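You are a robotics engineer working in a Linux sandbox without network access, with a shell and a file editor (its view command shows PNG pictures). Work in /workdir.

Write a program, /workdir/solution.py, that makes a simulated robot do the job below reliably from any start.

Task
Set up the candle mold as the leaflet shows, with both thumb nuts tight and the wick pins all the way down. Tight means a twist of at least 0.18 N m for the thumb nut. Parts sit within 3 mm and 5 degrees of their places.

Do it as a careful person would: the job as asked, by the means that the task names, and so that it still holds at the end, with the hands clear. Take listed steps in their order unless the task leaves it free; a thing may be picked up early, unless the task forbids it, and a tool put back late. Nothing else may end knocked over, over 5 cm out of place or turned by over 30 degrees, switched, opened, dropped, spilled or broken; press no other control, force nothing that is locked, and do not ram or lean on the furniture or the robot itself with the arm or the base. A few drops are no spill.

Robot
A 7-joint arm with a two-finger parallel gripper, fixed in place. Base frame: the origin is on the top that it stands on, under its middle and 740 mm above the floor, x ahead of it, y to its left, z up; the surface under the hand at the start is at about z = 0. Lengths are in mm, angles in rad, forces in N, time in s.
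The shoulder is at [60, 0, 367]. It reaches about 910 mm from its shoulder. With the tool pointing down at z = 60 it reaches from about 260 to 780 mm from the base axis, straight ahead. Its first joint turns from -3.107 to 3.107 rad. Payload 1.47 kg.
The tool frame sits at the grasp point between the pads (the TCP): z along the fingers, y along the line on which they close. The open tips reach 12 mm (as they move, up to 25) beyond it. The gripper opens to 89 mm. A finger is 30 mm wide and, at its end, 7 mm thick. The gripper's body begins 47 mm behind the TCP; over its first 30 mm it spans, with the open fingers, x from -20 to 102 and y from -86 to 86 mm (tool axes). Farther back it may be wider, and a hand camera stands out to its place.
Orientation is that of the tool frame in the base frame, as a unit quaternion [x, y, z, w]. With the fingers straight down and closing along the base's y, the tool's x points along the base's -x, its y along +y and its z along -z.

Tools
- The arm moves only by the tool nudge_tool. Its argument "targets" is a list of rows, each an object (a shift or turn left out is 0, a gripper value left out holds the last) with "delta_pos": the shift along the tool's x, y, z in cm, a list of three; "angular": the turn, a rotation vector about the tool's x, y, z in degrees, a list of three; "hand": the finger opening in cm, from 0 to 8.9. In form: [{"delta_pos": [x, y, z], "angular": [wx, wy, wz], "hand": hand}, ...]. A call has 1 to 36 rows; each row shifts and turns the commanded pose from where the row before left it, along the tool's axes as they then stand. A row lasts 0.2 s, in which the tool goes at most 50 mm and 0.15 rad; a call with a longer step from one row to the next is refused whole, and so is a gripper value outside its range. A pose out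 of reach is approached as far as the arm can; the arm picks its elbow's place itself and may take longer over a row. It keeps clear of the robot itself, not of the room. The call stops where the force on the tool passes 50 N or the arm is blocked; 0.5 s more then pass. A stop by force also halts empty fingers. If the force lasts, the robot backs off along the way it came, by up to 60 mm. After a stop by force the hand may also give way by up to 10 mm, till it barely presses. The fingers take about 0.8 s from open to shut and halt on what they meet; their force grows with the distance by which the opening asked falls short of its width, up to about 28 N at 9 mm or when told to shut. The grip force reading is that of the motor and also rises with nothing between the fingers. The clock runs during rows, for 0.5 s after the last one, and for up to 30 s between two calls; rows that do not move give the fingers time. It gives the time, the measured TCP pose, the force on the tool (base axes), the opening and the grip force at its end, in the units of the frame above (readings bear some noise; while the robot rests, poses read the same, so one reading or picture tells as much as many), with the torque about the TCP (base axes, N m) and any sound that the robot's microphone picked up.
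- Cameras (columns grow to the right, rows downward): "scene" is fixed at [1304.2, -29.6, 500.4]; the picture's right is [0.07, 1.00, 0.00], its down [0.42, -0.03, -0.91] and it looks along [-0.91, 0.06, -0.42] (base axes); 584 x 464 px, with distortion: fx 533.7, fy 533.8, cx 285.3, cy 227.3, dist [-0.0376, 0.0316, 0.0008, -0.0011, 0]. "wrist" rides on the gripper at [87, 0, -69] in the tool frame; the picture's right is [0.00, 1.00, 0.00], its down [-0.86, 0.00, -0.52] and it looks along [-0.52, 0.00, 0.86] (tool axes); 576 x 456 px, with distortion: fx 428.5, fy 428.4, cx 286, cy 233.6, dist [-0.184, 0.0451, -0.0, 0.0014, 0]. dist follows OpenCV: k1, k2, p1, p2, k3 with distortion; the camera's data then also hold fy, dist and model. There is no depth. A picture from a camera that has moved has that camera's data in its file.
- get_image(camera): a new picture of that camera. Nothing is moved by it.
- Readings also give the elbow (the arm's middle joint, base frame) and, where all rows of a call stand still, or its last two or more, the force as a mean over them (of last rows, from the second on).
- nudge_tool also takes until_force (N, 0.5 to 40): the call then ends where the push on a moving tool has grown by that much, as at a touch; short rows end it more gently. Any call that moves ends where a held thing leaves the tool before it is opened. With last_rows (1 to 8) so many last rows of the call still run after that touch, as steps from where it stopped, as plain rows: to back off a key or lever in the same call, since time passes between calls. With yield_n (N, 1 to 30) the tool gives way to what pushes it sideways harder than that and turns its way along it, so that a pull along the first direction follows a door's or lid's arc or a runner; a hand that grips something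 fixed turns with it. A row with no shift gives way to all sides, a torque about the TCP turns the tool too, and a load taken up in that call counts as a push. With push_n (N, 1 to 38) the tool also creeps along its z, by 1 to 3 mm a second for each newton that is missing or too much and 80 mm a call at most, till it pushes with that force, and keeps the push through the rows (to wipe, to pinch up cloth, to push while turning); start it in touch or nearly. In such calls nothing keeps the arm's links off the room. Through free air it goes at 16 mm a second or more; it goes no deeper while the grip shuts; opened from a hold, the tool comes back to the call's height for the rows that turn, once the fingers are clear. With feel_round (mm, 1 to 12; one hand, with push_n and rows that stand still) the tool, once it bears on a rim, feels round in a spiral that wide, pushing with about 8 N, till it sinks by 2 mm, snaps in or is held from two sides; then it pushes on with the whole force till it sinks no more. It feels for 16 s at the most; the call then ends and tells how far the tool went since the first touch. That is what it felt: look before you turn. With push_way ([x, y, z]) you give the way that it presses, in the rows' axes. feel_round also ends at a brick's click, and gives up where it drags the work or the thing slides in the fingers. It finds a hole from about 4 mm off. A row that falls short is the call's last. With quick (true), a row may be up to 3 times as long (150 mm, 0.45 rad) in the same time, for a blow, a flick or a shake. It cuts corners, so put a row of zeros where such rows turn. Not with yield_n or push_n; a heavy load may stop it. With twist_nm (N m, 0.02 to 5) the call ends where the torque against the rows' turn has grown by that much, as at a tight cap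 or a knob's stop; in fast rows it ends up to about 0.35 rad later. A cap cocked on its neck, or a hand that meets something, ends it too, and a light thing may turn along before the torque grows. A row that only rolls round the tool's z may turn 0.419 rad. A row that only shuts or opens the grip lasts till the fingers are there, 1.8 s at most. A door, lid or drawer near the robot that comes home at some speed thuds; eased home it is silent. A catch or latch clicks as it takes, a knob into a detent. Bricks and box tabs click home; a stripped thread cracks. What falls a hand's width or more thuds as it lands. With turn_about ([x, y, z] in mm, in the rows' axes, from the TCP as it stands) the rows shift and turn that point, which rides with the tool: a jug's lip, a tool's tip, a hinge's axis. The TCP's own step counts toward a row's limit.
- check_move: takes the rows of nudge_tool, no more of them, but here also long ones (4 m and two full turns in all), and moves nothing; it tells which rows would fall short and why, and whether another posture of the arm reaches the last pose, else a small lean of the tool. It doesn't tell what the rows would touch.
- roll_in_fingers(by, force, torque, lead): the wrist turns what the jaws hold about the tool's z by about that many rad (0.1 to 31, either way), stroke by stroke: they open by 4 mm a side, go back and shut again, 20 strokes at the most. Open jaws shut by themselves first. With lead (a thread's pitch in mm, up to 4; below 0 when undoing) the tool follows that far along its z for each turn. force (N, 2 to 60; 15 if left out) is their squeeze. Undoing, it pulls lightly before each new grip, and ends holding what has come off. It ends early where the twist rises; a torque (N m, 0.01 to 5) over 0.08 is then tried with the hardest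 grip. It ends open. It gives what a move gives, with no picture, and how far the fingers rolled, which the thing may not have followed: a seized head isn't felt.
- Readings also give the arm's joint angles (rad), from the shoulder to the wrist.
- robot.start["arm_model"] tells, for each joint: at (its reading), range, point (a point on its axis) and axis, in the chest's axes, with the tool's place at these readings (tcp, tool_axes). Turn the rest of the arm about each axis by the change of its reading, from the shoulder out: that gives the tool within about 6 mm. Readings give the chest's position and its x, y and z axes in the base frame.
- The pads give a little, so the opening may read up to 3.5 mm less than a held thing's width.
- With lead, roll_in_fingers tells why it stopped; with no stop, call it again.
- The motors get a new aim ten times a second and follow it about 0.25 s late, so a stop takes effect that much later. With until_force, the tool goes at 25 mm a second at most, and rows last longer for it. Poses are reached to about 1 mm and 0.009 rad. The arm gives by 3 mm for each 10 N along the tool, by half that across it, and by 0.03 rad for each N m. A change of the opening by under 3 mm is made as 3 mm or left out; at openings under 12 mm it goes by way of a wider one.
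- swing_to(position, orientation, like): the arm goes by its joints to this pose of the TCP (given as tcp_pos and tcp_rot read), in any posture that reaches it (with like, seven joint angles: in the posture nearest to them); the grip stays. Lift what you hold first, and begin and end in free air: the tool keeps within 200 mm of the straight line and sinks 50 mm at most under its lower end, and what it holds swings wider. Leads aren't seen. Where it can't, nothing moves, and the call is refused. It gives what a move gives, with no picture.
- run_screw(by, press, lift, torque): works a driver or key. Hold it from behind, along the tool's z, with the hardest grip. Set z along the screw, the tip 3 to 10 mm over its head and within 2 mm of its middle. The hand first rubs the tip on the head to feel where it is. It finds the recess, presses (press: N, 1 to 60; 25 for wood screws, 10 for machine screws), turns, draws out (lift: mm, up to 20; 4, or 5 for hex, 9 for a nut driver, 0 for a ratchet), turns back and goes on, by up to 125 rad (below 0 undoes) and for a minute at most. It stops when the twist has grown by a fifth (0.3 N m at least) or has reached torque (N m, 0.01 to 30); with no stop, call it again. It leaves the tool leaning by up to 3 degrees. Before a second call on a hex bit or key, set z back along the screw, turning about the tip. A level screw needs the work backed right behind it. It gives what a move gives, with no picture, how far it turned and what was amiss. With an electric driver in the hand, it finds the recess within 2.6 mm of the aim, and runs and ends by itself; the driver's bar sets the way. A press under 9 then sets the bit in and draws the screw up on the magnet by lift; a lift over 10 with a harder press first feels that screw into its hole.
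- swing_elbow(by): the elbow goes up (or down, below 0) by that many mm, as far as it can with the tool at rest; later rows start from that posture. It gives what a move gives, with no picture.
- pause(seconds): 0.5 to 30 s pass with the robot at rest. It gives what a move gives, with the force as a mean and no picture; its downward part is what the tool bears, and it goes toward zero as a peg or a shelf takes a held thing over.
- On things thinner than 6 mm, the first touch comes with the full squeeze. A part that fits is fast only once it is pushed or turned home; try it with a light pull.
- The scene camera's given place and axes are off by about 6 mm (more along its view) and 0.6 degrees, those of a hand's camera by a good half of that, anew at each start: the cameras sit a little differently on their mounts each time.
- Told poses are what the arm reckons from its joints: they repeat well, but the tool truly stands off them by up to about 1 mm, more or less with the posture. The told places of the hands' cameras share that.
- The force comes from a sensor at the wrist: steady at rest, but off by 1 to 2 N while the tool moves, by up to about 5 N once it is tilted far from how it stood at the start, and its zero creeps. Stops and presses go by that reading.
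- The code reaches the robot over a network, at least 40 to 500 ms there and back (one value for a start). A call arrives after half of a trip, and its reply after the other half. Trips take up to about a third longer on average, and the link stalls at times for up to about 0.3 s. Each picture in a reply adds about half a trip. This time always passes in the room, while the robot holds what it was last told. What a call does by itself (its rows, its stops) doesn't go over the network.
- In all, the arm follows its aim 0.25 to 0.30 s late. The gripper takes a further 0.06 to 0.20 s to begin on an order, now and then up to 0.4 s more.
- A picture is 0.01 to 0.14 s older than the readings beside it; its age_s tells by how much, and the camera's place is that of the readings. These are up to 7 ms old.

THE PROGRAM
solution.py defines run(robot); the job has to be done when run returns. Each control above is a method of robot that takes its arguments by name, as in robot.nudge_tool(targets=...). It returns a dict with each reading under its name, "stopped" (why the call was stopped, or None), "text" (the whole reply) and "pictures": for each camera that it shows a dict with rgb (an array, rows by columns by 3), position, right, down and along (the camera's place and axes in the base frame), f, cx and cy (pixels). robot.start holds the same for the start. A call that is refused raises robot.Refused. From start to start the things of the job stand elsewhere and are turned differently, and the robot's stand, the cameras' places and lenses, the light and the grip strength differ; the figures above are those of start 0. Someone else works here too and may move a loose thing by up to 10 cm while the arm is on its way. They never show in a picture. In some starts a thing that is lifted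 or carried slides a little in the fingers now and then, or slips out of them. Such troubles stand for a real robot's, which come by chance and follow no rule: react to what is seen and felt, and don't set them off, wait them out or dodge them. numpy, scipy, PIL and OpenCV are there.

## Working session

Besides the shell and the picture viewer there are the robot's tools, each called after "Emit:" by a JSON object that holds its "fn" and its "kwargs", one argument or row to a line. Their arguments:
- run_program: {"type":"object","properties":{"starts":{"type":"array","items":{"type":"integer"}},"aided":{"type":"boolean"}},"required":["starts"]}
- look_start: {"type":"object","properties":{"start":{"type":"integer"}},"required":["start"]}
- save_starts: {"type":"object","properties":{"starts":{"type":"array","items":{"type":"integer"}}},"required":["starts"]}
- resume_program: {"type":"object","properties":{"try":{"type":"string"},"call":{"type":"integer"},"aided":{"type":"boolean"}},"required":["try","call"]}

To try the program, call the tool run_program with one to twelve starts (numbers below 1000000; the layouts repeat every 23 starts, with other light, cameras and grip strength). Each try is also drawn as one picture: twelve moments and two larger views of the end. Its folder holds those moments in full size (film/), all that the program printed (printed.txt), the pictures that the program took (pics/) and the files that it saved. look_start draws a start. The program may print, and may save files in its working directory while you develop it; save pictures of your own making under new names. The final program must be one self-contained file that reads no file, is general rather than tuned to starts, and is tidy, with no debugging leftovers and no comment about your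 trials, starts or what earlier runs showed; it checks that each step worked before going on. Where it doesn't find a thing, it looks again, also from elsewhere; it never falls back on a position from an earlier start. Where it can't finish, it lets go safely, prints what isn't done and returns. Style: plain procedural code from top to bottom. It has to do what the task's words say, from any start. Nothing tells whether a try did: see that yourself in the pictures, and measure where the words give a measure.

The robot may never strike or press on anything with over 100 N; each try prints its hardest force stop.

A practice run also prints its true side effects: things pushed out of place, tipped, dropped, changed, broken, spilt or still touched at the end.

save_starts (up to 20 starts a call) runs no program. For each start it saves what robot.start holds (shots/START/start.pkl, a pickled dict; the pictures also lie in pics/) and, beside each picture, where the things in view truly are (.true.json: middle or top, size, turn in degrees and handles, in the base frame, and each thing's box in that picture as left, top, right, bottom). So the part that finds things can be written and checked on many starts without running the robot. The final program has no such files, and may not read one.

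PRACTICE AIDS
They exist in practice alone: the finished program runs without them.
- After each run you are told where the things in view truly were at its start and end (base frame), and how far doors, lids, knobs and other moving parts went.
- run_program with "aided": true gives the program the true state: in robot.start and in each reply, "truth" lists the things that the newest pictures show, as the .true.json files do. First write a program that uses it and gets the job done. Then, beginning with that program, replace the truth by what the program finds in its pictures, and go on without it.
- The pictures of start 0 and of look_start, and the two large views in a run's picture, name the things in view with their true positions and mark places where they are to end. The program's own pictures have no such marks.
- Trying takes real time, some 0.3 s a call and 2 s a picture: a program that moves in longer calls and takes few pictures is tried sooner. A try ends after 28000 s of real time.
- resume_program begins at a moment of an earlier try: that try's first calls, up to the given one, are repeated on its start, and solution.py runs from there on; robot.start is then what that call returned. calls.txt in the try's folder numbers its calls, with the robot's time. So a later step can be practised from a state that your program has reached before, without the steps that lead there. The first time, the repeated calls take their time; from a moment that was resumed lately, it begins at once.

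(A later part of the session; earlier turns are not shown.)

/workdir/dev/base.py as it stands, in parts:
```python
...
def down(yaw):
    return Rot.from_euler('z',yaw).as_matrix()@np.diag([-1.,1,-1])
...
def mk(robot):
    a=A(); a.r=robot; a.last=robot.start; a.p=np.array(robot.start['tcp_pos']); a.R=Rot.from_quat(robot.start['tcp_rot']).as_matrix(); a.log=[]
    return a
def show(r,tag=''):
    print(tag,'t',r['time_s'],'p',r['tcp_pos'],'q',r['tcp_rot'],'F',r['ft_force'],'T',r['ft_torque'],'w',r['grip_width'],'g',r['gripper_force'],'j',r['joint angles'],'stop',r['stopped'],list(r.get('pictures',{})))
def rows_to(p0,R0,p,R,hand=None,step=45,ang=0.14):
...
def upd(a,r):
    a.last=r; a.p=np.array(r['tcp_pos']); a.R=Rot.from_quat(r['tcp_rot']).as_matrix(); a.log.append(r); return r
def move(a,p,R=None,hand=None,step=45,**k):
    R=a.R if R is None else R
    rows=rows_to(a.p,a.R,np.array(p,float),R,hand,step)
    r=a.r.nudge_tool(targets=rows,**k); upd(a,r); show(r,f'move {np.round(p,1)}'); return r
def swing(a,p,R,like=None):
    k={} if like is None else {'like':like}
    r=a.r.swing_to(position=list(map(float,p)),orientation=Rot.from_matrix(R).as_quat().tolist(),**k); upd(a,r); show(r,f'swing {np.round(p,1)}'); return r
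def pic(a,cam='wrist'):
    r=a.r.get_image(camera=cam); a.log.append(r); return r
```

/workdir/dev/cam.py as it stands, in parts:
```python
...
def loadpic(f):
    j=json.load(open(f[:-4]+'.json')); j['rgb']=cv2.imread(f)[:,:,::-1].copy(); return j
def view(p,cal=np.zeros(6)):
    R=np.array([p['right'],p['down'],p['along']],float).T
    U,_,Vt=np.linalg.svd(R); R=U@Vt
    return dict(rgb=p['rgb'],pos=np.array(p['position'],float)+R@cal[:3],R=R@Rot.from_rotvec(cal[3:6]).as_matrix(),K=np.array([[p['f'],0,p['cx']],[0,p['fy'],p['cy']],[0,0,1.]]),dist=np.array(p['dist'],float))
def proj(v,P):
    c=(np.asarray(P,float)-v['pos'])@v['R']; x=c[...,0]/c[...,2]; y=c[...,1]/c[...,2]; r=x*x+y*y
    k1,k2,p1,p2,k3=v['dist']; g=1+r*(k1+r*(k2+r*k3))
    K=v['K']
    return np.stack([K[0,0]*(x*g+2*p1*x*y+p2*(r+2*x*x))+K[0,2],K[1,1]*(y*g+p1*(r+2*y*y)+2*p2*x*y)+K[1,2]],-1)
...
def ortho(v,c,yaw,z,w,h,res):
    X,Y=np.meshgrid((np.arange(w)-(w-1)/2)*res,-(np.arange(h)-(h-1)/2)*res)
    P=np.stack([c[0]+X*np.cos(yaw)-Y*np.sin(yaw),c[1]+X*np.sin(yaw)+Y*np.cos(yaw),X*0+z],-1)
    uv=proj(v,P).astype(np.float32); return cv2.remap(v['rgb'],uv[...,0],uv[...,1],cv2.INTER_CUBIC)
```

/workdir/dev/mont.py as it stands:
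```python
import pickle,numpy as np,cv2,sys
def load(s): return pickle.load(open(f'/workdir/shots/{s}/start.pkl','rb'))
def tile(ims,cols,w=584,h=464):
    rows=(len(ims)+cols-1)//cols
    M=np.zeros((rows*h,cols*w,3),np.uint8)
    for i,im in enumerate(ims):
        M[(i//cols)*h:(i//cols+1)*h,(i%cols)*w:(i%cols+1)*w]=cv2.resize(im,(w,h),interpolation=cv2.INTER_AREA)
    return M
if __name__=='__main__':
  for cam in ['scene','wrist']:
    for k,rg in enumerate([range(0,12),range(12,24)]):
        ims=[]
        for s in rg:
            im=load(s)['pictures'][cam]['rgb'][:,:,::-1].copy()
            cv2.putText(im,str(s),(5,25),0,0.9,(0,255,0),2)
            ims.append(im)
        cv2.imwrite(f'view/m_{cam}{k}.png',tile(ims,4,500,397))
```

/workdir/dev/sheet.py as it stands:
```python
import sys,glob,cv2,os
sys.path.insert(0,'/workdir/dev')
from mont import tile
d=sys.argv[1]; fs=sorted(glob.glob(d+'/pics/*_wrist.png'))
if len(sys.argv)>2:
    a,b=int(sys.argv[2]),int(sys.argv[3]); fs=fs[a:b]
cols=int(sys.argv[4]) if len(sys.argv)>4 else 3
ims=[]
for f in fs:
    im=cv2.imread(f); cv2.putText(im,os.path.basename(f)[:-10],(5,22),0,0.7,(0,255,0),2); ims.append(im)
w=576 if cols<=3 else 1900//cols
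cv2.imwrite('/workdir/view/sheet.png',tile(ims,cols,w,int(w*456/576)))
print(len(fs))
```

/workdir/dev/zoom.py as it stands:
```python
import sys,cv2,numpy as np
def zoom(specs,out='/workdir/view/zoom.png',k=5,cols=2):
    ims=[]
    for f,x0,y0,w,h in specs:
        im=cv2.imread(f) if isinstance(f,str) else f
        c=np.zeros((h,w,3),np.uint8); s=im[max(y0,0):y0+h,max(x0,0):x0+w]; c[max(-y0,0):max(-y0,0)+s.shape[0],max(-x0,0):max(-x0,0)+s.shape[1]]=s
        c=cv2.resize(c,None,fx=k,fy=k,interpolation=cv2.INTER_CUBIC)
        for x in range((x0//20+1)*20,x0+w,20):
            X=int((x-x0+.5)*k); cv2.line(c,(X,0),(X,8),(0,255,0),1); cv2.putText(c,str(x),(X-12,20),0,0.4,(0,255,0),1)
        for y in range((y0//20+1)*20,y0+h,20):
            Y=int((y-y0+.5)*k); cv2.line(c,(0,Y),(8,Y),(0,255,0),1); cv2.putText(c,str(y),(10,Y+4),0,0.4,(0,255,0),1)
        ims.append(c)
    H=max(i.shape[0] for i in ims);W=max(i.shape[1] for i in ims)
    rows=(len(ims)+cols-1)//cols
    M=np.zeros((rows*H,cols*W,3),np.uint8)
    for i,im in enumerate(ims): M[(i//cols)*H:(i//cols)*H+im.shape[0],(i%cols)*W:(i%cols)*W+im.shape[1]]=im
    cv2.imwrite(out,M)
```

```bash
cd /workdir && cat >> dev/base.py <<'E'
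def pause(a,s=0.5,quiet=True):
    r=a.r.pause(seconds=s); a.last=r; a.log.append(r)
    if not quiet: show(r,'  pause')
    return r
def lookpose(aim,yaw,dist,tilt=0):
    R=down(yaw)@Rot.from_euler('y',tilt).as_matrix()
    cam=np.array(aim,float)-dist*R@np.array([-.5167,0,.8562])
    return cam-R@np.array([87,0,-69.]),R
E
cat dev/base.py > solution.py; cat >> solution.py <<'E'
def run(robot):
    a=mk(robot)
    c=np.array([450,93.5,20.])
    swing(a,c+[0,0,250],down(np.pi),[0.3,0,0,1.9,0,1.2,0.3])
    for k in range(4): pause(a,0.5,False)
    def look(aim,yaw,dist,tilt=0,n=2,quiet=True):
        p,R=lookpose(aim,yaw,dist,tilt)
        if abs(Rot.from_matrix(a.R.T@R).magnitude())>2: move(a,(a.p+p)/2+[0,0,50],down(np.pi))
        move(a,p,R)
        for k in range(n): pause(a,0.5,quiet)
        pic(a)
    look(c,np.pi,300,0,4,False)
    look(c,np.pi/2,280,0,4,False)
    look(c,np.pi/2,260,0.5,4,False)
    look(c,np.pi*0.75,280)
    look(c,np.pi*1.25,280)
    look(c,np.pi*1.5,280)
    look(c,np.pi*0.25,280)
    look(c+[0,0,40],np.pi/2,280,-0.5)
    look(c,np.pi/2,450,0.54)
    look([531,-125,14],np.radians(52+180),270)
    look([531,-125,14],np.radians(142),270)
    look([531,-125,14],np.radians(142),200,0.54)
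    look([322,-67,66],np.pi,200)
    look([322,-67,66],np.pi/2,200)
    look([425,230,66],np.pi/2,260)
    look([233,160,66],np.pi/2,260)
    look([233,160,66],np.pi,260)
    look([720,134,80],np.pi/2,240)
    look([720,134,80],np.pi/2,240,-0.5)
    look([697,134,100],np.pi,200)
    look([720,134,80],-np.pi/2,240)
    move(a,[500,0,300],down(np.pi))
    for h in [60,40,25,12,0]:
        move(a,a.p,hand=h); pause(a,0.5,False); pic(a); pic(a,'scene')
    pickle.dump(a.log,open('log.pkl','wb'))
E
```

```text
(no output)
```

Emit:
{"fn": "run_program", "kwargs": {
  "starts": [0]
}}

```text
start 0: the program ran to its end; ended at 146 s after 118 calls; force stops 0; side effects: none; picture: runs/005_start0/film.png
truly, at the start (base frame, mm): round mold tube middle [322.0, -67.0, 33.0], turned -163.0 degrees; square mold tube middle [425.0, 230.0, 33.0], turned 89.0 degrees; hexagonal mold tube middle [233.0, 160.0, 33.0], turned 136.0 degrees; wick bridge middle [531.0, -125.0, 7.0], turned 142.0 degrees; wick pin middle [697.0, 134.0, 59.0], turned 0.0 degrees; wick pin middle [749.0, 133.0, 59.0], turned 0.0 degrees; wick pin middle [802.0, 134.0, 59.0], turned 0.0 degrees; thumb nut middle [764.0, -38.0, 8.0], turned 48.0 degrees; thumb nut middle [623.0, 46.0, 8.0], turned -53.0 degrees
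truly, at the end (base frame, mm): round mold tube middle [322.0, -67.0, 33.0], turned -163.0 degrees; square mold tube middle [425.0, 230.0, 33.0], turned 89.0 degrees; hexagonal mold tube middle [233.0, 160.0, 33.0], turned 136.0 degrees; wick bridge middle [531.0, -125.0, 7.0], turned 142.0 degrees; wick pin middle [697.0, 134.0, 59.0], turned 0.0 degrees; wick pin middle [749.0, 133.0, 59.0], turned 0.0 degrees; wick pin middle [802.0, 134.0, 59.0], turned 0.0 degrees; thumb nut middle [764.0, -38.0, 8.0], turned 48.0 degrees; thumb nut middle [623.0, 46.0, 8.0], turned -53.0 degrees
truly, parts that move: kitchen scale tare button slides from 0 (shut) to 2 (open) mm: -0 at the start, -0 to -0 on the way, -0 at the end
[1.0, 0.0, 0.0, 0.0] F [-0.3, 0.2, -0.3] T [0.0, -0.03, 0.0] w 88.8 g 0.0 j [0.501, 0.871, -0.489, 1.208, 0.401, 1.157, 0.002] stop None []
move [720.  171.  216.5] t 125.2 p [719.6, 171.6, 216.5] q [0.708, 0.706, -0.001, 0.001] F [-0.2, -0.3, -0.1] T [0.04, -0.03, 0.01] w 88.8 g 0.1 j [0.351, 0.881, -0.169, 1.065, 0.136, 1.208, -1.375] stop None []
move [500   0 300] t 130.9 p [500.7, -1.4, 299.6] q [1.0, -0.001, 0.001, -0.004] F [0.1, 0.1, -0.2] T [-0.01, 0.03, 0.01] w 88.8 g 0.1 j [0.539, -0.077, -0.536, 2.197, -0.037, 1.009, 0.026] stop None []
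move [500.7  -1.4 299.6] t 132.5 p [500.9, -1.3, 299.5] q [1.0, 0.0, 0.0, -0.004] F [0.1, 0.2, -0.2] T [-0.02, 0.02, -0.01] w 60.1 g 0.1 j [0.539, -0.075, -0.536, 2.196, -0.037, 1.011, 0.024] stop None []
  pause t 133.7 p [500.9, -1.3, 299.5] q [1.0, 0.0, 0.0, -0.004] F [0.2, 0.2, -0.1] T [-0.02, 0.03, 0.0] w 60.1 g 0.0 j [0.539, -0.075, -0.536, 2.196, -0.037, 1.011, 0.024] stop None []
move [500.9  -1.3 299.5] t 135.5 p [500.9, -1.3, 299.5] q [1.0, 0.0, 0.0, -0.004] F [0.1, 0.1, -0.1] T [-0.01, 0.03, 0.01] w 40.0 g 0.0 j [0.539, -0.075, -0.536, 2.196, -0.037, 1.011, 0.024] stop None []
  pause t 136.7 p [500.9, -1.3, 299.5] q [1.0, 0.0, 0.0, -0.004] F [0.1, 0.0, -0.1] T [-0.01, 0.03, 0.01] w 40.0 g 0.0 j [0.539, -0.075, -0.536, 2.196, -0.037, 1.011, 0.024] stop None []
move [500.9  -1.3 299.5] t 138.3 p [500.9, -1.3, 299.4] q [1.0, 0.0, 0.0, -0.003] F [0.1, 0.1, -0.1] T [0.0, 0.03, 0.0] w 24.8 g 0.0 j [0.539, -0.075, -0.536, 2.196, -0.037, 1.011, 0.024] stop None []
  pause t 139.4 p [500.9, -1.3, 299.4] q [1.0, 0.0, 0.0, -0.003] F [0.2, 0.1, -0.2] T [-0.02, 0.03, 0.0] w 24.8 g 0.0 j [0.539, -0.075, -0.536, 2.196, -0.037, 1.011, 0.024] stop None []
move [500.9  -1.3 299.4] t 141.2 p [500.9, -1.3, 299.5] q [1.0, 0.0, 0.0, -0.004] F [0.1, 0.1, -0.1] T [-0.01, 0.02, 0.01] w 12.0 g 0.1 j [0.539, -0.075, -0.536, 2.196, -0.037, 1.011, 0.024] stop None []
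  pause t 142.4 p [500.9, -1.3, 299.5] q [1.0, 0.0, 0.0, -0.003] F [0.1, 0.0, 0.0] T [0.01, 0.03, 0.0] w 12.0 g 0.0 j [0.539, -0.075, -0.536, 2.196, -0.037, 1.011, 0.024] stop None []
move [500.9  -1.3 299.5] t 144.1 p [500.9, -1.3, 299.4] q [1.0, 0.0, 0.0, -0.003] F [0.1, 0.0, 0.0] T [-0.01, 0.03, 0.01] w 0.0 g 22.3 j [0.539, -0.075, -0.536, 2.196, -0.037, 1.011, 0.024] stop None []
  pause t 145.2 p [500.9, -1.3, 299.4] q [1.0, 0.0, 0.0, -0.003] F [0.2, 0.0, -0.1] T [0.0, 0.03, 0.01] w 0.0 g 23.2 j [0.539, -0.075, -0.536, 2.196, -0.037, 1.011, 0.024] stop None []
```

```bash
cd /workdir && head -22 runs/005_start0/printed.txt | cut -c1-190; python3 dev/sheet.py runs/005_start0 8 28 5
```

```text
swing [450.   93.5 270. ] t 3.2 p [449.5, 93.0, 270.1] q [1.0, -0.001, 0.001, -0.001] F [-0.3, -0.2, 0.0] T [0.02, -0.03, 0.0] w 88.8 g 0.0 j [0.253, -0.159, -0.019, 2.388, -0.003, 0.911, 0.
  pause t 4.4 p [449.7, 93.0, 269.9] q [1.0, -0.001, 0.0, 0.0] F [-0.1, 0.0, 0.0] T [0.0, -0.02, 0.0] w 88.8 g 0.1 j [0.253, -0.157, -0.017, 2.386, -0.003, 0.913, 0.237] stop None []
  pause t 5.5 p [449.7, 93.0, 269.9] q [1.0, -0.001, 0.0, 0.0] F [-0.2, 0.0, 0.0] T [0.0, -0.03, 0.0] w 88.8 g 0.0 j [0.251, -0.157, -0.017, 2.386, -0.003, 0.913, 0.237] stop None []
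  pause t 6.7 p [449.7, 93.0, 269.9] q [1.0, -0.001, 0.0, 0.0] F [-0.3, 0.0, 0.0] T [0.0, -0.04, 0.0] w 88.8 g 0.2 j [0.253, -0.157, -0.017, 2.386, -0.003, 0.913, 0.237] stop None []
  pause t 7.9 p [449.7, 93.0, 269.9] q [1.0, -0.001, 0.0, 0.0] F [-0.1, -0.1, 0.0] T [0.01, -0.03, 0.0] w 88.8 g 0.1 j [0.253, -0.157, -0.017, 2.386, -0.003, 0.913, 0.237] stop None []
move [518.   93.5 207.9] t 9.2 p [518.8, 94.2, 207.3] q [1.0, -0.001, -0.001, 0.0] F [0.2, -0.1, 0.2] T [0.01, 0.01, 0.0] w 88.8 g 0.1 j [0.232, 0.164, -0.031, 2.213, 0.009, 0.768, 0.199] st
  pause t 10.3 p [518.1, 94.3, 207.5] q [1.0, -0.001, 0.0, 0.0] F [0.0, -0.2, 0.1] T [0.02, 0.0, 0.0] w 88.8 g 0.0 j [0.234, 0.161, -0.031, 2.217, 0.009, 0.763, 0.199] stop None []
  pause t 11.5 p [518.1, 94.3, 207.5] q [1.0, -0.001, 0.0, 0.0] F [0.0, -0.2, 0.0] T [0.03, 0.0, 0.0] w 88.8 g 0.2 j [0.234, 0.161, -0.031, 2.217, 0.009, 0.764, 0.199] stop None []
  pause t 12.7 p [518.1, 94.3, 207.5] q [1.0, -0.001, 0.0, 0.0] F [0.0, -0.3, 0.1] T [0.03, 0.01, 0.01] w 88.8 g 0.0 j [0.234, 0.161, -0.031, 2.217, 0.009, 0.764, 0.199] stop None []
  pause t 13.8 p [518.1, 94.3, 207.5] q [1.0, -0.001, 0.0, 0.0] F [0.0, -0.2, 0.1] T [0.02, 0.0, 0.0] w 88.8 g 0.1 j [0.234, 0.161, -0.031, 2.217, 0.009, 0.764, 0.199] stop None []
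move [450.   35.8 190.7] t 17.2 p [449.4, 34.8, 191.1] q [0.708, -0.707, -0.001, 0.001] F [-0.1, -0.1, -0.1] T [0.01, 0.0, 0.0] w 88.8 g 0.0 j [0.222, -0.028, -0.133, 2.51, -0.005, 0.661, 1.
  pause t 18.4 p [449.6, 35.0, 191.2] q [0.709, -0.705, -0.001, 0.001] F [0.0, -0.1, 0.0] T [0.01, 0.0, 0.0] w 88.8 g 0.0 j [0.223, -0.028, -0.133, 2.51, -0.005, 0.661, 1.66] stop None []
  pause t 19.6 p [449.6, 35.0, 191.2] q [0.709, -0.705, -0.001, 0.001] F [0.0, 0.0, 0.0] T [0.0, 0.0, 0.0] w 88.8 g 0.1 j [0.223, -0.028, -0.133, 2.51, -0.005, 0.661, 1.66] stop None []
  pause t 20.7 p [449.6, 35.0, 191.2] q [0.709, -0.705, -0.001, 0.001] F [0.0, -0.2, 0.0] T [0.02, 0.0, 0.01] w 88.8 g 0.0 j [0.223, -0.028, -0.133, 2.51, -0.005, 0.661, 1.66] stop None []
  pause t 21.9 p [449.6, 35.0, 191.2] q [0.709, -0.705, -0.001, 0.001] F [0.0, 0.0, 0.0] T [0.0, -0.01, 0.0] w 88.8 g 0.1 j [0.223, -0.028, -0.133, 2.51, -0.005, 0.661, 1.66] stop None []
move [450.  125.6 177.5] t 23.8 p [451.1, 125.7, 177.3] q [-0.684, 0.685, -0.178, -0.174] F [-0.1, -0.3, 0.3] T [0.05, -0.03, 0.01] w 88.8 g 0.2 j [0.469, 0.229, 0.049, 2.238, -0.534, 1.007,
  pause t 24.9 p [450.7, 125.5, 177.0] q [-0.685, 0.685, -0.177, -0.174] F [-0.2, -0.5, 0.1] T [0.06, -0.05, 0.01] w 88.8 g 0.0 j [0.468, 0.229, 0.049, 2.239, -0.532, 1.005, 2.454] stop None
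  pause t 26.1 p [450.7, 125.5, 177.0] q [-0.685, 0.685, -0.177, -0.174] F [-0.2, -0.5, 0.2] T [0.07, -0.04, 0.0] w 88.8 g 0.1 j [0.468, 0.229, 0.049, 2.239, -0.532, 1.005, 2.454] stop None 
  pause t 27.3 p [450.7, 125.5, 177.0] q [-0.685, 0.685, -0.177, -0.174] F [-0.3, -0.5, 0.2] T [0.07, -0.05, 0.01] w 88.8 g 0.0 j [0.468, 0.229, 0.049, 2.239, -0.532, 1.005, 2.454] stop None
  pause t 28.4 p [450.7, 125.5, 177.0] q [-0.685, 0.685, -0.177, -0.174] F [-0.3, -0.5, 0.0] T [0.06, -0.05, 0.01] w 88.8 g 0.2 j [0.468, 0.229, 0.049, 2.239, -0.532, 1.005, 2.454] stop None
move [490.8  52.7 190.7] t 30.8 p [490.7, 53.7, 190.5] q [0.925, -0.379, 0.0, -0.001] F [-0.1, -0.2, -0.3] T [0.02, -0.02, 0.0] w 88.8 g 0.0 j [0.129, 0.099, -0.005, 2.358, 0.005, 0.684, 0.8
move [490.8 134.3 190.7] t 36.5 p [490.8, 134.0, 189.8] q [0.925, 0.381, 0.0, 0.001] F [-0.1, -0.3, 0.2] T [0.04, -0.02, -0.01] w 88.8 g 0.1 j [0.131, 0.152, 0.173, 2.292, -0.045, 0.702, -0.
19
```

View /workdir/view/sheet.png

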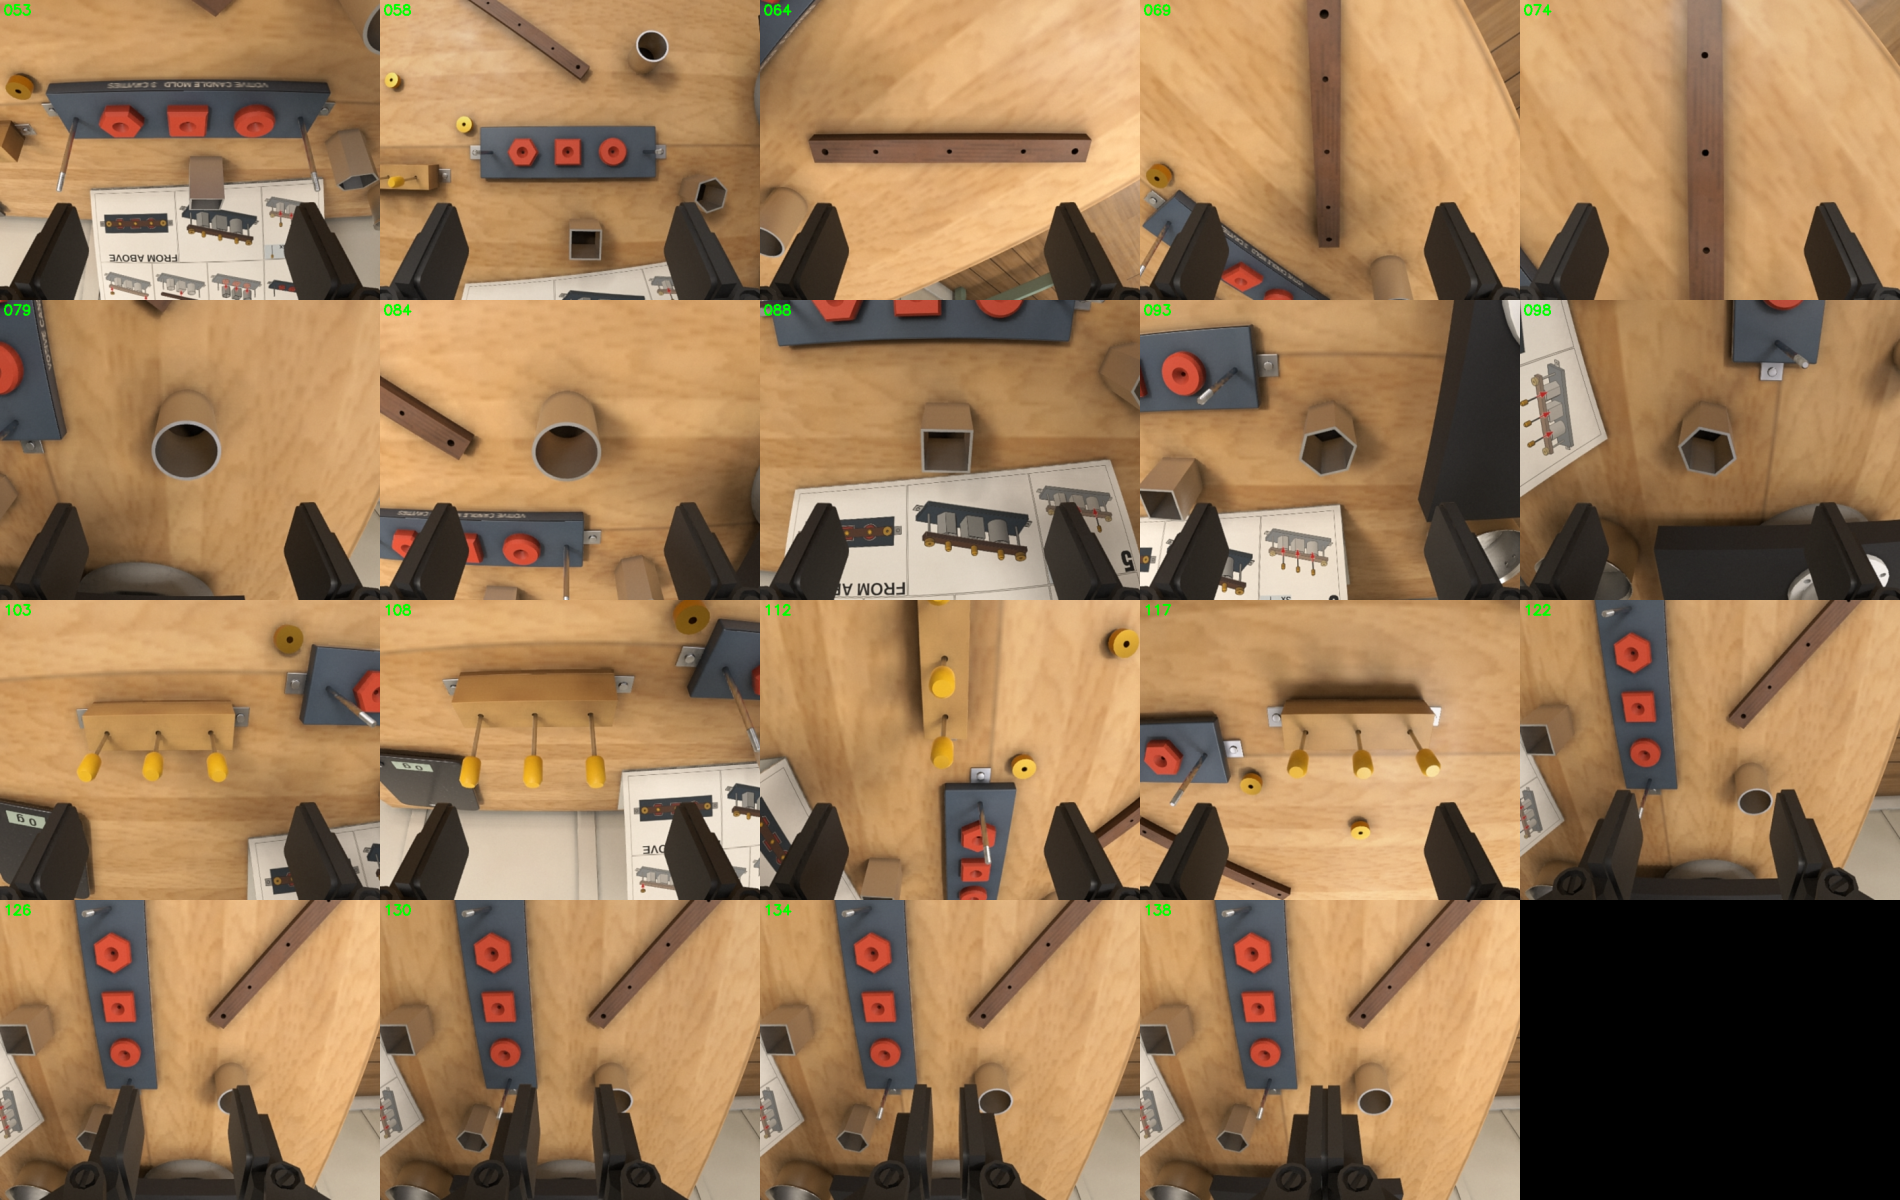

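```bash
cd /workdir && cat >> dev/cam.py <<'E'
def ring(n,r,z,c=(0,0),ph=None):
    # n-gon with apothem r (circle when n>12)
    ph=(np.pi/4 if n==4 else 0) if ph is None else ph
    R=r if n>12 else r/np.cos(np.pi/n); a=ph+np.arange(n)*2*np.pi/n
    return np.c_[c[0]+R*np.cos(a),c[1]+R*np.sin(a),np.full(n,z)]
def pose(P,x,y,yaw,z=0):
    return P@Rot.from_euler('z',yaw).as_matrix().T+[x,y,z]
def hull_samples(v,W,step=3,flat=False):
    c=(W-v['pos'])@v['R']; n=(c[:,:2]/c[:,2:]*v['K'][0,0]).astype(np.float32)
    h=cv2.convexHull(n,returnPoints=False).ravel(); out=[]
    for i,j in zip(h,np.roll(h,-1)):
        L=np.linalg.norm(n[i]-n[j]); k=max(1,int(L/step))
        for t in (np.arange(k)+.5)/k:
            if L>12 and min(t,1-t)*L<2.5: continue
            out.append((i,j,t))
    o=np.array(out); return o[:,0].astype(int),o[:,1].astype(int),o[:,2:]
def normals(v,W,s):
    i,j,t=s; P=W[i]*(1-t)+W[j]*t; uv=proj(v,P); d=proj(v,P+(W[j]-W[i])*1e-3)-uv
    d/=np.linalg.norm(d,axis=1)[:,None]; return uv,np.c_[d[:,1],-d[:,0]]
def snap(F,uv,n,rg,thr):
    s=np.arange(-rg-1,rg+1.01,.25); q=uv[:,None]+s[None,:,None]*n[:,None]
    tt=np.c_[n[:,1],-n[:,0]][:,None]
    f=sum(map_coordinates(F,[(q+k*tt)[...,1],(q+k*tt)[...,0]],order=1,mode='nearest') for k in(-1,0,1))/3
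    from scipy.ndimage import gaussian_filter1d
    g=-gaussian_filter1d(f,3,axis=1,order=1,mode='nearest')*4
    k=g[:,4:-4].argmax(1)+4; r=np.arange(len(k)); a,b,c=g[r,k-1],g[r,k],g[r,k+1]
    off=s[k]+.25*np.clip((a-c)/(2*(a-2*b+c)-1e-9),-1,1)
    H,Wd=F.shape
    ok=(b>thr)&(b>=a)&(b>=c)&(uv[:,0]>6)&(uv[:,0]<Wd-7)&(uv[:,1]>6)&(uv[:,1]<H-7)
    return uv+off[:,None]*n,ok
E
cat > dev/ba1.py <<'E'
import sys;sys.path.insert(0,'/workdir/dev')
from cam import *
fs=sorted(glob.glob('/workdir/runs/005_start0/pics/*_wrist.png'))
fs=[fs[i] for i in [1,2,3,4,5,6,7,8,9,-5,-1]]
PP=[loadpic(f) for f in fs]
names='x y yaw tx ty tz rx ry rz pitch zp z1 z2 rr rs rh ch L W z0'.split()
x0=np.array([450,93.5,0,0,0,0,0,0,0,72,16,26,31,22,20.5,21.5,3,140,40,0])
def bodies(x):
    g=dict(zip(names,x)); out=[]
    for n,r,c in[(48,g['rr'],-g['pitch']),(4,g['rs'],0),(6,g['rh'],g['pitch'])]:
        out.append(np.r_[ring(n,r,g['zp'],(c,0)),ring(n,r,g['z1'],(c,0)),ring(n,r-g['ch'],g['z2'],(c,0))])
    out.append(np.array([[a*g['L'],b*g['W'],z] for z in(g['zp'],g['z0']) for a in(-1,1) for b in(-1,1)]))
    return [pose(b,g['x'],g['y'],g['yaw']) for b in out]
def cal(x): return np.r_[x[3:6],x[6:9]/1000]
x=x0.astype(float)
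for it,rg in enumerate([8,4,3,2,2]):
    obs=[];B=bodies(x)
    for k,p in enumerate(PP):
        v=view(p,cal(x)); im=p['rgb'].astype(float)
        red=im[...,0]-im[...,1]; blue=im[...,2]-im[...,0]
        for b,W in enumerate(B):
            s=hull_samples(v,W,3 if b<3 else 6); uv,n=normals(v,W,s)
            m,ok=snap(red if b<3 else blue,uv,n,rg,6)
            if b==3: ok&=(s[0]<4)&(s[1]<4)
            obs.append((k,b,tuple(a[ok] for a in s),m[ok],n[ok]))
    def res(x,split=False):
        B=bodies(x);V=[view(p,cal(x)) for p in PP];r=[]
        for k,b,(i,j,t),m,n in obs:
            r.append(((proj(V[k],B[b][i]*(1-t)+B[b][j]*t)-m)*n).sum(1))
        return r if split else np.r_[np.concatenate(r),(x-x0)[9:]*0.05]
    o=least_squares(res,x,loss='soft_l1',f_scale=.4); x=o.x
    print(np.median(abs(o.fun)),len(o.fun))
print({n:round(float(a),3) for n,a in zip(names,x)})
r=res(x,True)
for k in range(len(PP)):
    rr=[(a,ob[4]) for a,ob in zip(r,obs) if ob[0]==k]
    a=np.concatenate([q[0] for q in rr]);n=np.concatenate([q[1] for q in rr]); ok=abs(a)<2
    sh=np.linalg.lstsq(n[ok],a[ok],rcond=None)[0]
    print(k,len(a),np.round(np.median(abs(a)),2),np.round(sh,2),np.round(np.median(abs(a-n@sh)),2))
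np.save('/workdir/dev/cal0.npy',cal(x))
E
time python3 dev/ba1.py
```

```text
0.21442257477991408 3055
0.2077582958841587 3077
0.20620441912986726 3074
0.20723050903726503 3075
0.20547316492093726 3073
{'x': 449.501, 'y': 91.864, 'yaw': -0.0, 'tx': 1.979, 'ty': -0.759, 'tz': -4.304, 'rx': -5.211, 'ry': -1.53, 'rz': 4.094, 'pitch': 72.334, 'zp': 16.206, 'z1': 25.758, 'z2': 29.244, 'rr': 22.004, 'rs': 20.595, 'rh': 21.528, 'ch': 1.845, 'L': 144.974, 'W': 42.144, 'z0': 0.0}
0 320 0.16 [-0.11 -0.19] 0.18
1 283 0.21 [0.05 0.07] 0.19
2 385 0.26 [-0.02 -0.05] 0.26
3 301 0.21 [ 0.2  -0.15] 0.14
4 292 0.19 [-0.08  0.07] 0.2
5 277 0.22 [-0.22 -0.01] 0.19
6 274 0.29 [0.07 0.36] 0.15
7 248 0.24 [-0.12 -0.07] 0.24
8 238 0.2 [ 0.11 -0.01] 0.16
9 221 0.16 [ 0.02 -0.07] 0.15
10 223 0.16 [-0.02 -0.05] 0.17
real	0m2.109s
user	0m3.500s
sys	0m0.103s
```

```bash
cd /workdir && cat > dev/m2.py <<'E'
import sys;sys.path.insert(0,'/workdir/dev')
from cam import *
from zoom import zoom
cal=np.load('/workdir/dev/cal0.npy')
fs=sorted(glob.glob('/workdir/runs/005_start0/pics/*_wrist.png'))
V=[view(loadpic(f),cal) for f in fs]
# bridge holes
for k in (10,11,12):
    o=ortho(V[k],(531,-125),np.radians(142),14,1200,160,.25)
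    g=cv2.GaussianBlur(o[...,0].astype(np.float32),(0,0),1)
    bg=cv2.medianBlur(o[...,0],61).astype(np.float32)
    m=(g<0.55*bg)&(abs(np.arange(160)-80)<24)[:,None]
    n,l,st,c=cv2.connectedComponentsWithStats(m.astype(np.uint8))
    print(k,[(round((c[i][0]-599.5)/4,2),round(-(c[i][1]-79.5)/4,2),round(np.sqrt(st[i,4]/np.pi)/2,2)) for i in np.argsort(c[:,0]) if i and st[i,4]>30])
    cv2.imwrite(f'/workdir/view/b{k}.png',o[...,::-1])
# rim profiles
for k,c,yaw in[(13,(322,-67),0),(15,(425,230),89),(16,(233,160),136)]:
    o=ortho(V[k],c,np.radians(yaw),66,280,280,.25); cv2.imwrite(f'/workdir/view/t{k}.png',o[...,::-1])
    b=o[...,2].astype(float)-.5*o[...,0]
    for pr in (b[136:144].mean(0),b[:,136:144].mean(1)):
        g=np.gradient(pr); i=[g[:140].argmax(),g[:140].argmin(),140+g[140:].argmax(),140+g[140:].argmin()]
        print(k,(np.array(i)-139.5)/4)
zoom([(fs[19],100,90,280,220),(fs[20],220,60,130,220),(fs[8],40,150,140,160),(fs[12],240,50,80,220)],k=3,cols=2)
E
python3 dev/m2.py
```

```text
10 [(np.float64(-126.42), np.float64(0.25), np.float64(7.0)), (np.float64(-72.98), np.float64(0.51), np.float64(4.81)), (np.float64(-0.38), np.float64(0.67), np.float64(4.73)), (np.float64(72.19), np.float64(1.08), np.float64(4.61)), (np.float64(125.42), np.float64(1.26), np.float64(6.72))]
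11 [(np.float64(-125.61), np.float64(0.08), np.float64(6.9)), (np.float64(-72.36), np.float64(0.26), np.float64(4.69)), (np.float64(0.23), np.float64(0.53), np.float64(4.52)), (np.float64(72.79), np.float64(0.83), np.float64(4.48)), (np.float64(126.23), np.float64(1.05), np.float64(6.64))]
12 [(np.float64(-73.07), np.float64(0.13), np.float64(4.92)), (np.float64(-0.48), np.float64(0.43), np.float64(4.81)), (np.float64(72.21), np.float64(0.82), np.float64(4.69))]
13 [-25.875 -22.625  22.125  24.875]
13 [-24.375 -21.625  23.375  26.125]
15 [-24.375 -21.375  27.875  23.375]
15 [-24.625 -21.875  20.375  22.875]
16 [-27.875 -24.625  24.625  27.625]
16 [-26.125 -23.375  20.625  23.125]
```

View /workdir/view/zoom.png

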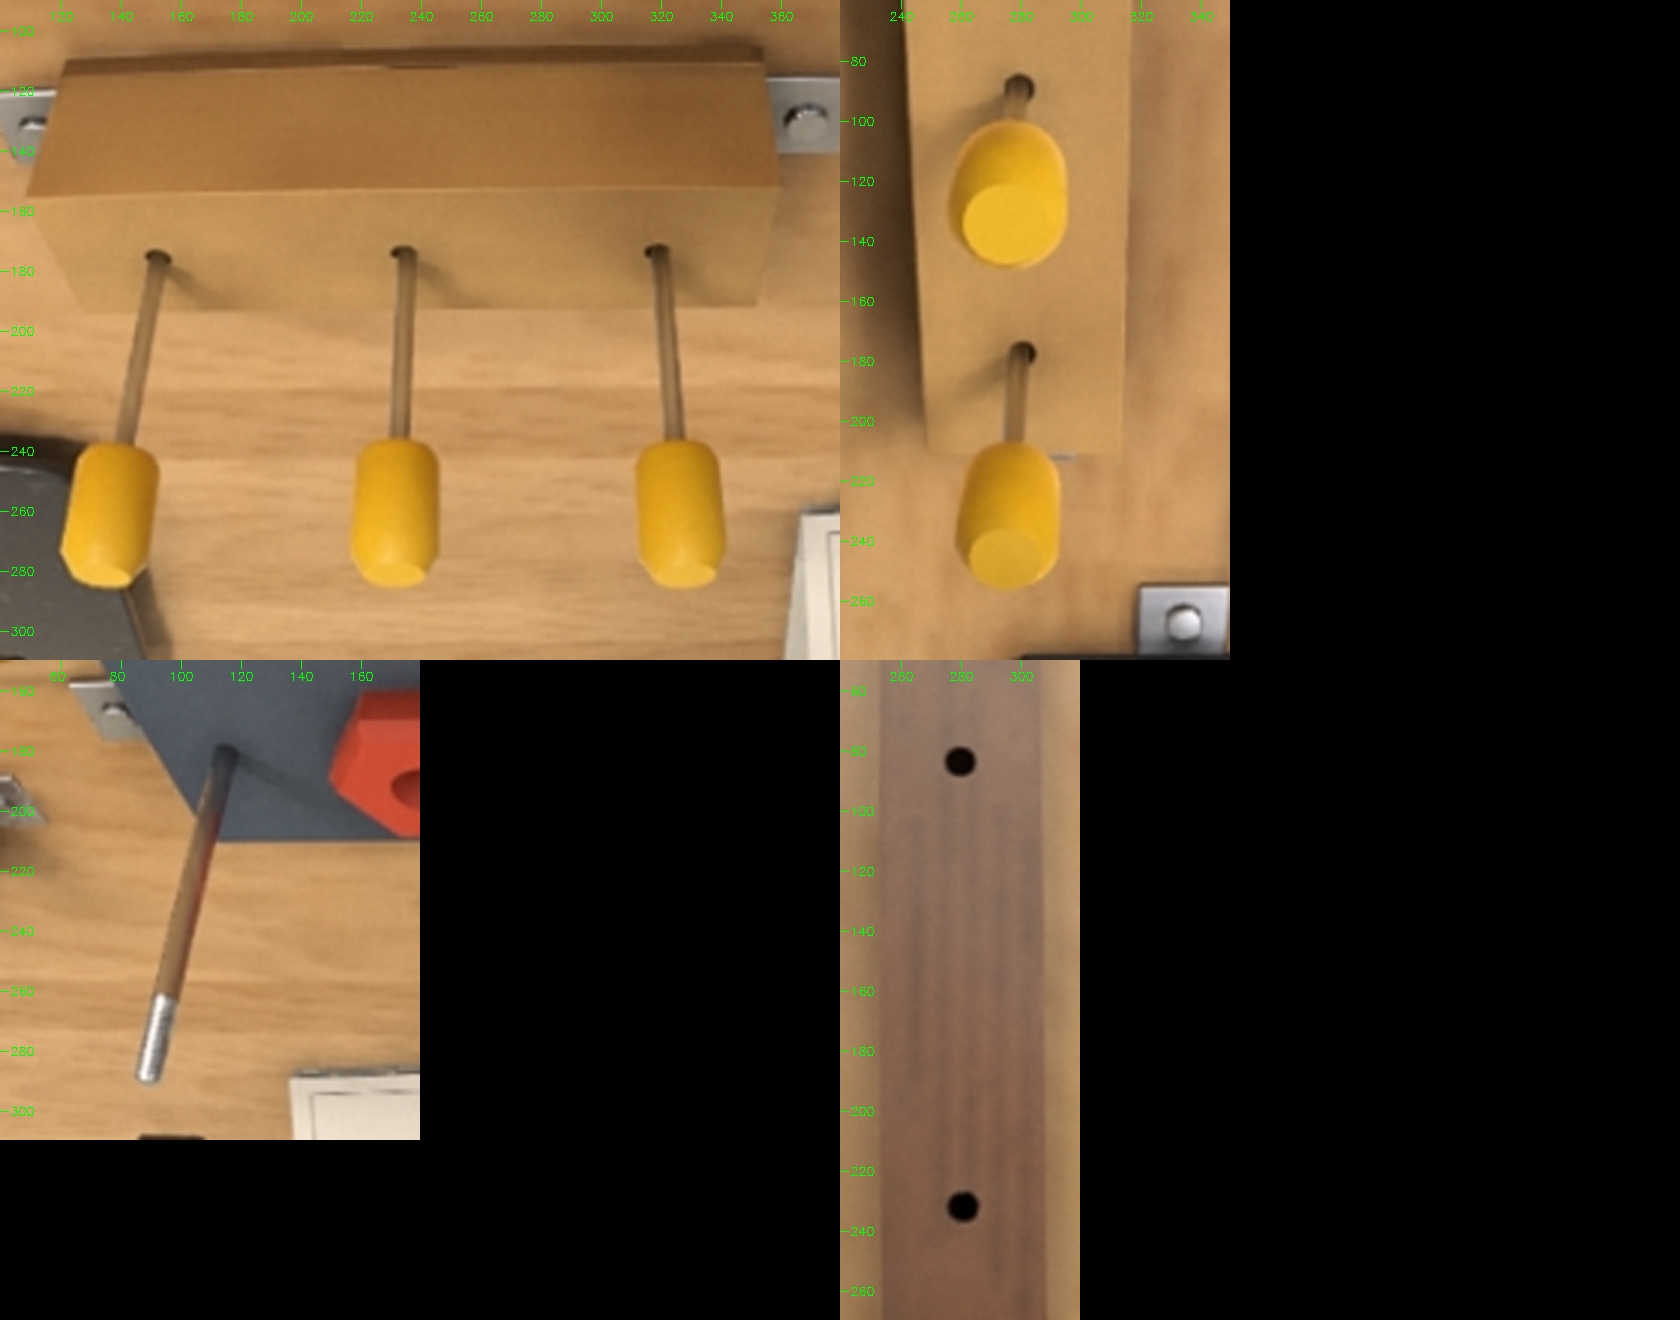

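```bash
cd /workdir && cat >> dev/base.py <<'E'
def fine(a,p,R,n=4,quiet=False):
    p=np.array(p,float)
    for k in range(n):
        r=a.r.nudge_tool(targets=rows_to(a.p,a.R,p,R)+[{}]*3); upd(a,r)
        e=a.p-p; ea=Rot.from_matrix(a.R@R.T).as_rotvec()
        if not quiet: print('   fine',np.round(e,1),np.round(ea*1000,1),r['ft_force'])
        if np.linalg.norm(e)<0.25 and np.linalg.norm(ea)<0.002: break
def hand(a,w):
    r=a.r.nudge_tool(targets=[{'hand':w/10}]); upd(a,r); show(r,f'hand {w}'); return r
E
cat dev/base.py > solution.py; cat >> solution.py <<'E'
def run(robot):
    a=mk(robot)
    R=down(np.pi)
    swing(a,[780,-100,200],R,[0,0.7,0,1.2,0,1.2,0.0])
    for h in [89,60,40,26]:
        hand(a,h); pic(a,'scene')
    move(a,a.p,down(np.pi/2)); pause(a); pic(a,'scene')
    move(a,[500,-50,200],R)
    fine(a,[500,-50,200],R,6)
    for d in [[.03,0,0]]*4+[[-.03,0,0]]*4+[[0,.03,0]]*4+[[0,0,0]]*2:
        r=robot.nudge_tool(targets=[{'delta_pos':d},{},{},{}]); upd(a,r); print(d,r['tcp_pos'],r['tcp_rot'])
    for d in [[0,0,.1]]*4+[[0,0,-.1]]*4:
        r=robot.nudge_tool(targets=[{'angular':d},{},{},{}]); upd(a,r); print(d,r['tcp_pos'],r['tcp_rot'])
    # finger reach by touch
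    for h in [89,50,27]:
        move(a,[420,-180,45],R,hand=h); pause(a)
        r=move(a,[420,-180,5],R,step=3,until_force=3); print(r['text'][:60]); pause(a,.5,False)
    move(a,[420,-180,130],R,hand=75)
    move(a,[322,-67,130],R); pause(a); pic(a)
    move(a,[322,-67,60],R); fine(a,[322,-67,56],R); pic(a)
    hand(a,0); pic(a)
    move(a,[322,-67,170],R); pause(a,.5,False); pic(a)
    move(a,[377.5,91.9,170],R); move(a,[377.5,91.9,100],R); fine(a,[377.5,91.9,93],R); pic(a); pic(a,'scene')
    r=move(a,[377.5,91.9,60],R,step=2,until_force=4); print(r['text'][:200]); pause(a,.5,False)
    for k in range(3):
        r=move(a,[377.5,91.9,60],R,step=2,until_force=8); pause(a,.5,False)
    pic(a)
    hand(a,75); move(a,[377.5,91.9,170],R); pic(a,'scene')
    pickle.dump(a.log,open('log.pkl','wb'))
E
```

```text
(no output)
```

Emit:
{"fn": "run_program", "kwargs": {
  "starts": [0],
  "aided": true
}}

```text
start 0: the program crashed; ended at 0 s after 1 calls; force stops 0; side effects: none; picture: runs/006_start0/film.png
truly, at the start (base frame, mm): round mold tube middle [322.0, -67.0, 33.0], turned -163.0 degrees; square mold tube middle [425.0, 230.0, 33.0], turned 89.0 degrees; hexagonal mold tube middle [233.0, 160.0, 33.0], turned 136.0 degrees; wick bridge middle [531.0, -125.0, 7.0], turned 142.0 degrees; wick pin middle [697.0, 134.0, 59.0], turned 0.0 degrees; wick pin middle [749.0, 133.0, 59.0], turned 0.0 degrees; wick pin middle [802.0, 134.0, 59.0], turned 0.0 degrees; thumb nut middle [764.0, -38.0, 8.0], turned 48.0 degrees; thumb nut middle [623.0, 46.0, 8.0], turned -53.0 degrees
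truly, at the end (base frame, mm): round mold tube middle [322.0, -67.0, 33.0], turned -163.0 degrees; square mold tube middle [425.0, 230.0, 33.0], turned 89.0 degrees; hexagonal mold tube middle [233.0, 160.0, 33.0], turned 136.0 degrees; wick bridge middle [531.0, -125.0, 7.0], turned 142.0 degrees; wick pin middle [697.0, 134.0, 59.0], turned 0.0 degrees; wick pin middle [749.0, 133.0, 59.0], turned 0.0 degrees; wick pin middle [802.0, 134.0, 59.0], turned 0.0 degrees; thumb nut middle [764.0, -38.0, 8.0], turned 48.0 degrees; thumb nut middle [623.0, 46.0, 8.0], turned -53.0 degrees
Traceback (most recent call last):
  File "solution.py", line 52, in run
    swing(a,[780,-100,200],R,[0,0.7,0,1.2,0,1.2,0.0])
    ~~~~~^^^^^^^^^^^^^^^^^^^^^^^^^^^^^^^^^^^^^^^^^^^^
  File "solution.py", line 29, in swing
    r=a.r.swing_to(position=list(map(float,p)),orientation=Rot.from_matrix(R).as_quat().tolist(),**k); upd(a,r); show(r,f'swing {np.round(p,1)}'); return r
Refused: it found no way there; nothing moved
```

```bash
cd /workdir && d=$(ls -d runs/* | tail -1); sed 's/ j \[.*\] stop/ stop/' $d/printed.txt | cut -c1-200; ls $d/pics/*.png | xargs -n1 basename | tr '\n' ' '
```

```text
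Traceback (most recent call last):
  File "solution.py", line 52, in run
    swing(a,[780,-100,200],R,[0,0.7,0,1.2,0,1.2,0.0])
    ~~~~~^^^^^^^^^^^^^^^^^^^^^^^^^^^^^^^^^^^^^^^^^^^^
  File "solution.py", line 29, in swing
    r=a.r.swing_to(position=list(map(float,p)),orientation=Rot.from_matrix(R).as_quat().tolist(),**k); upd(a,r); show(r,f'swing {np.round(p,1)}'); return r
Refused: it found no way there; nothing moved
000_scene.png 000_wrist.png 
```

```bash
cd /workdir && sed -i 's/swing(a,\[780,-100,200\],R/swing(a,[740,-100,200],R/' solution.py && python3 - <<'E'
s=open('/workdir/solution.py').read()
s=s.replace("    pickle.dump(a.log","""    move(a,[400,0,200],R)
    for p in [(227,60,27),(257,8,55),(166,-166,27),(30,-175,27),(213,-117,27),(764,-38,27),(673,440,27)]:
        az=np.arctan2(p[1],p[0]-60)
        for yaw,tilt in [(0,0),(1.57,0),(0,-.26)]:
            Rt=down(np.pi+az+yaw)@Rot.from_euler('y',tilt).as_matrix()
            mid=np.array([60+330*np.cos(az),330*np.sin(az),200]); top=np.array([p[0],p[1],200.]); p=np.array(p,float)
            rows=rows_to(a.p,a.R,mid,Rt,None,1e9,9)+rows_to(mid,Rt,top,Rt,None,1e9,9)+rows_to(top,Rt,p,Rt,None,1e9,9)
            r=robot.check_move(targets=rows); print(p,yaw,tilt,r['text'].replace('\\n',' | ')); 
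    print(r)
    pickle.dump(a.log""")
open('/workdir/solution.py','w').write(s)
E
```

```text
(no output)
```

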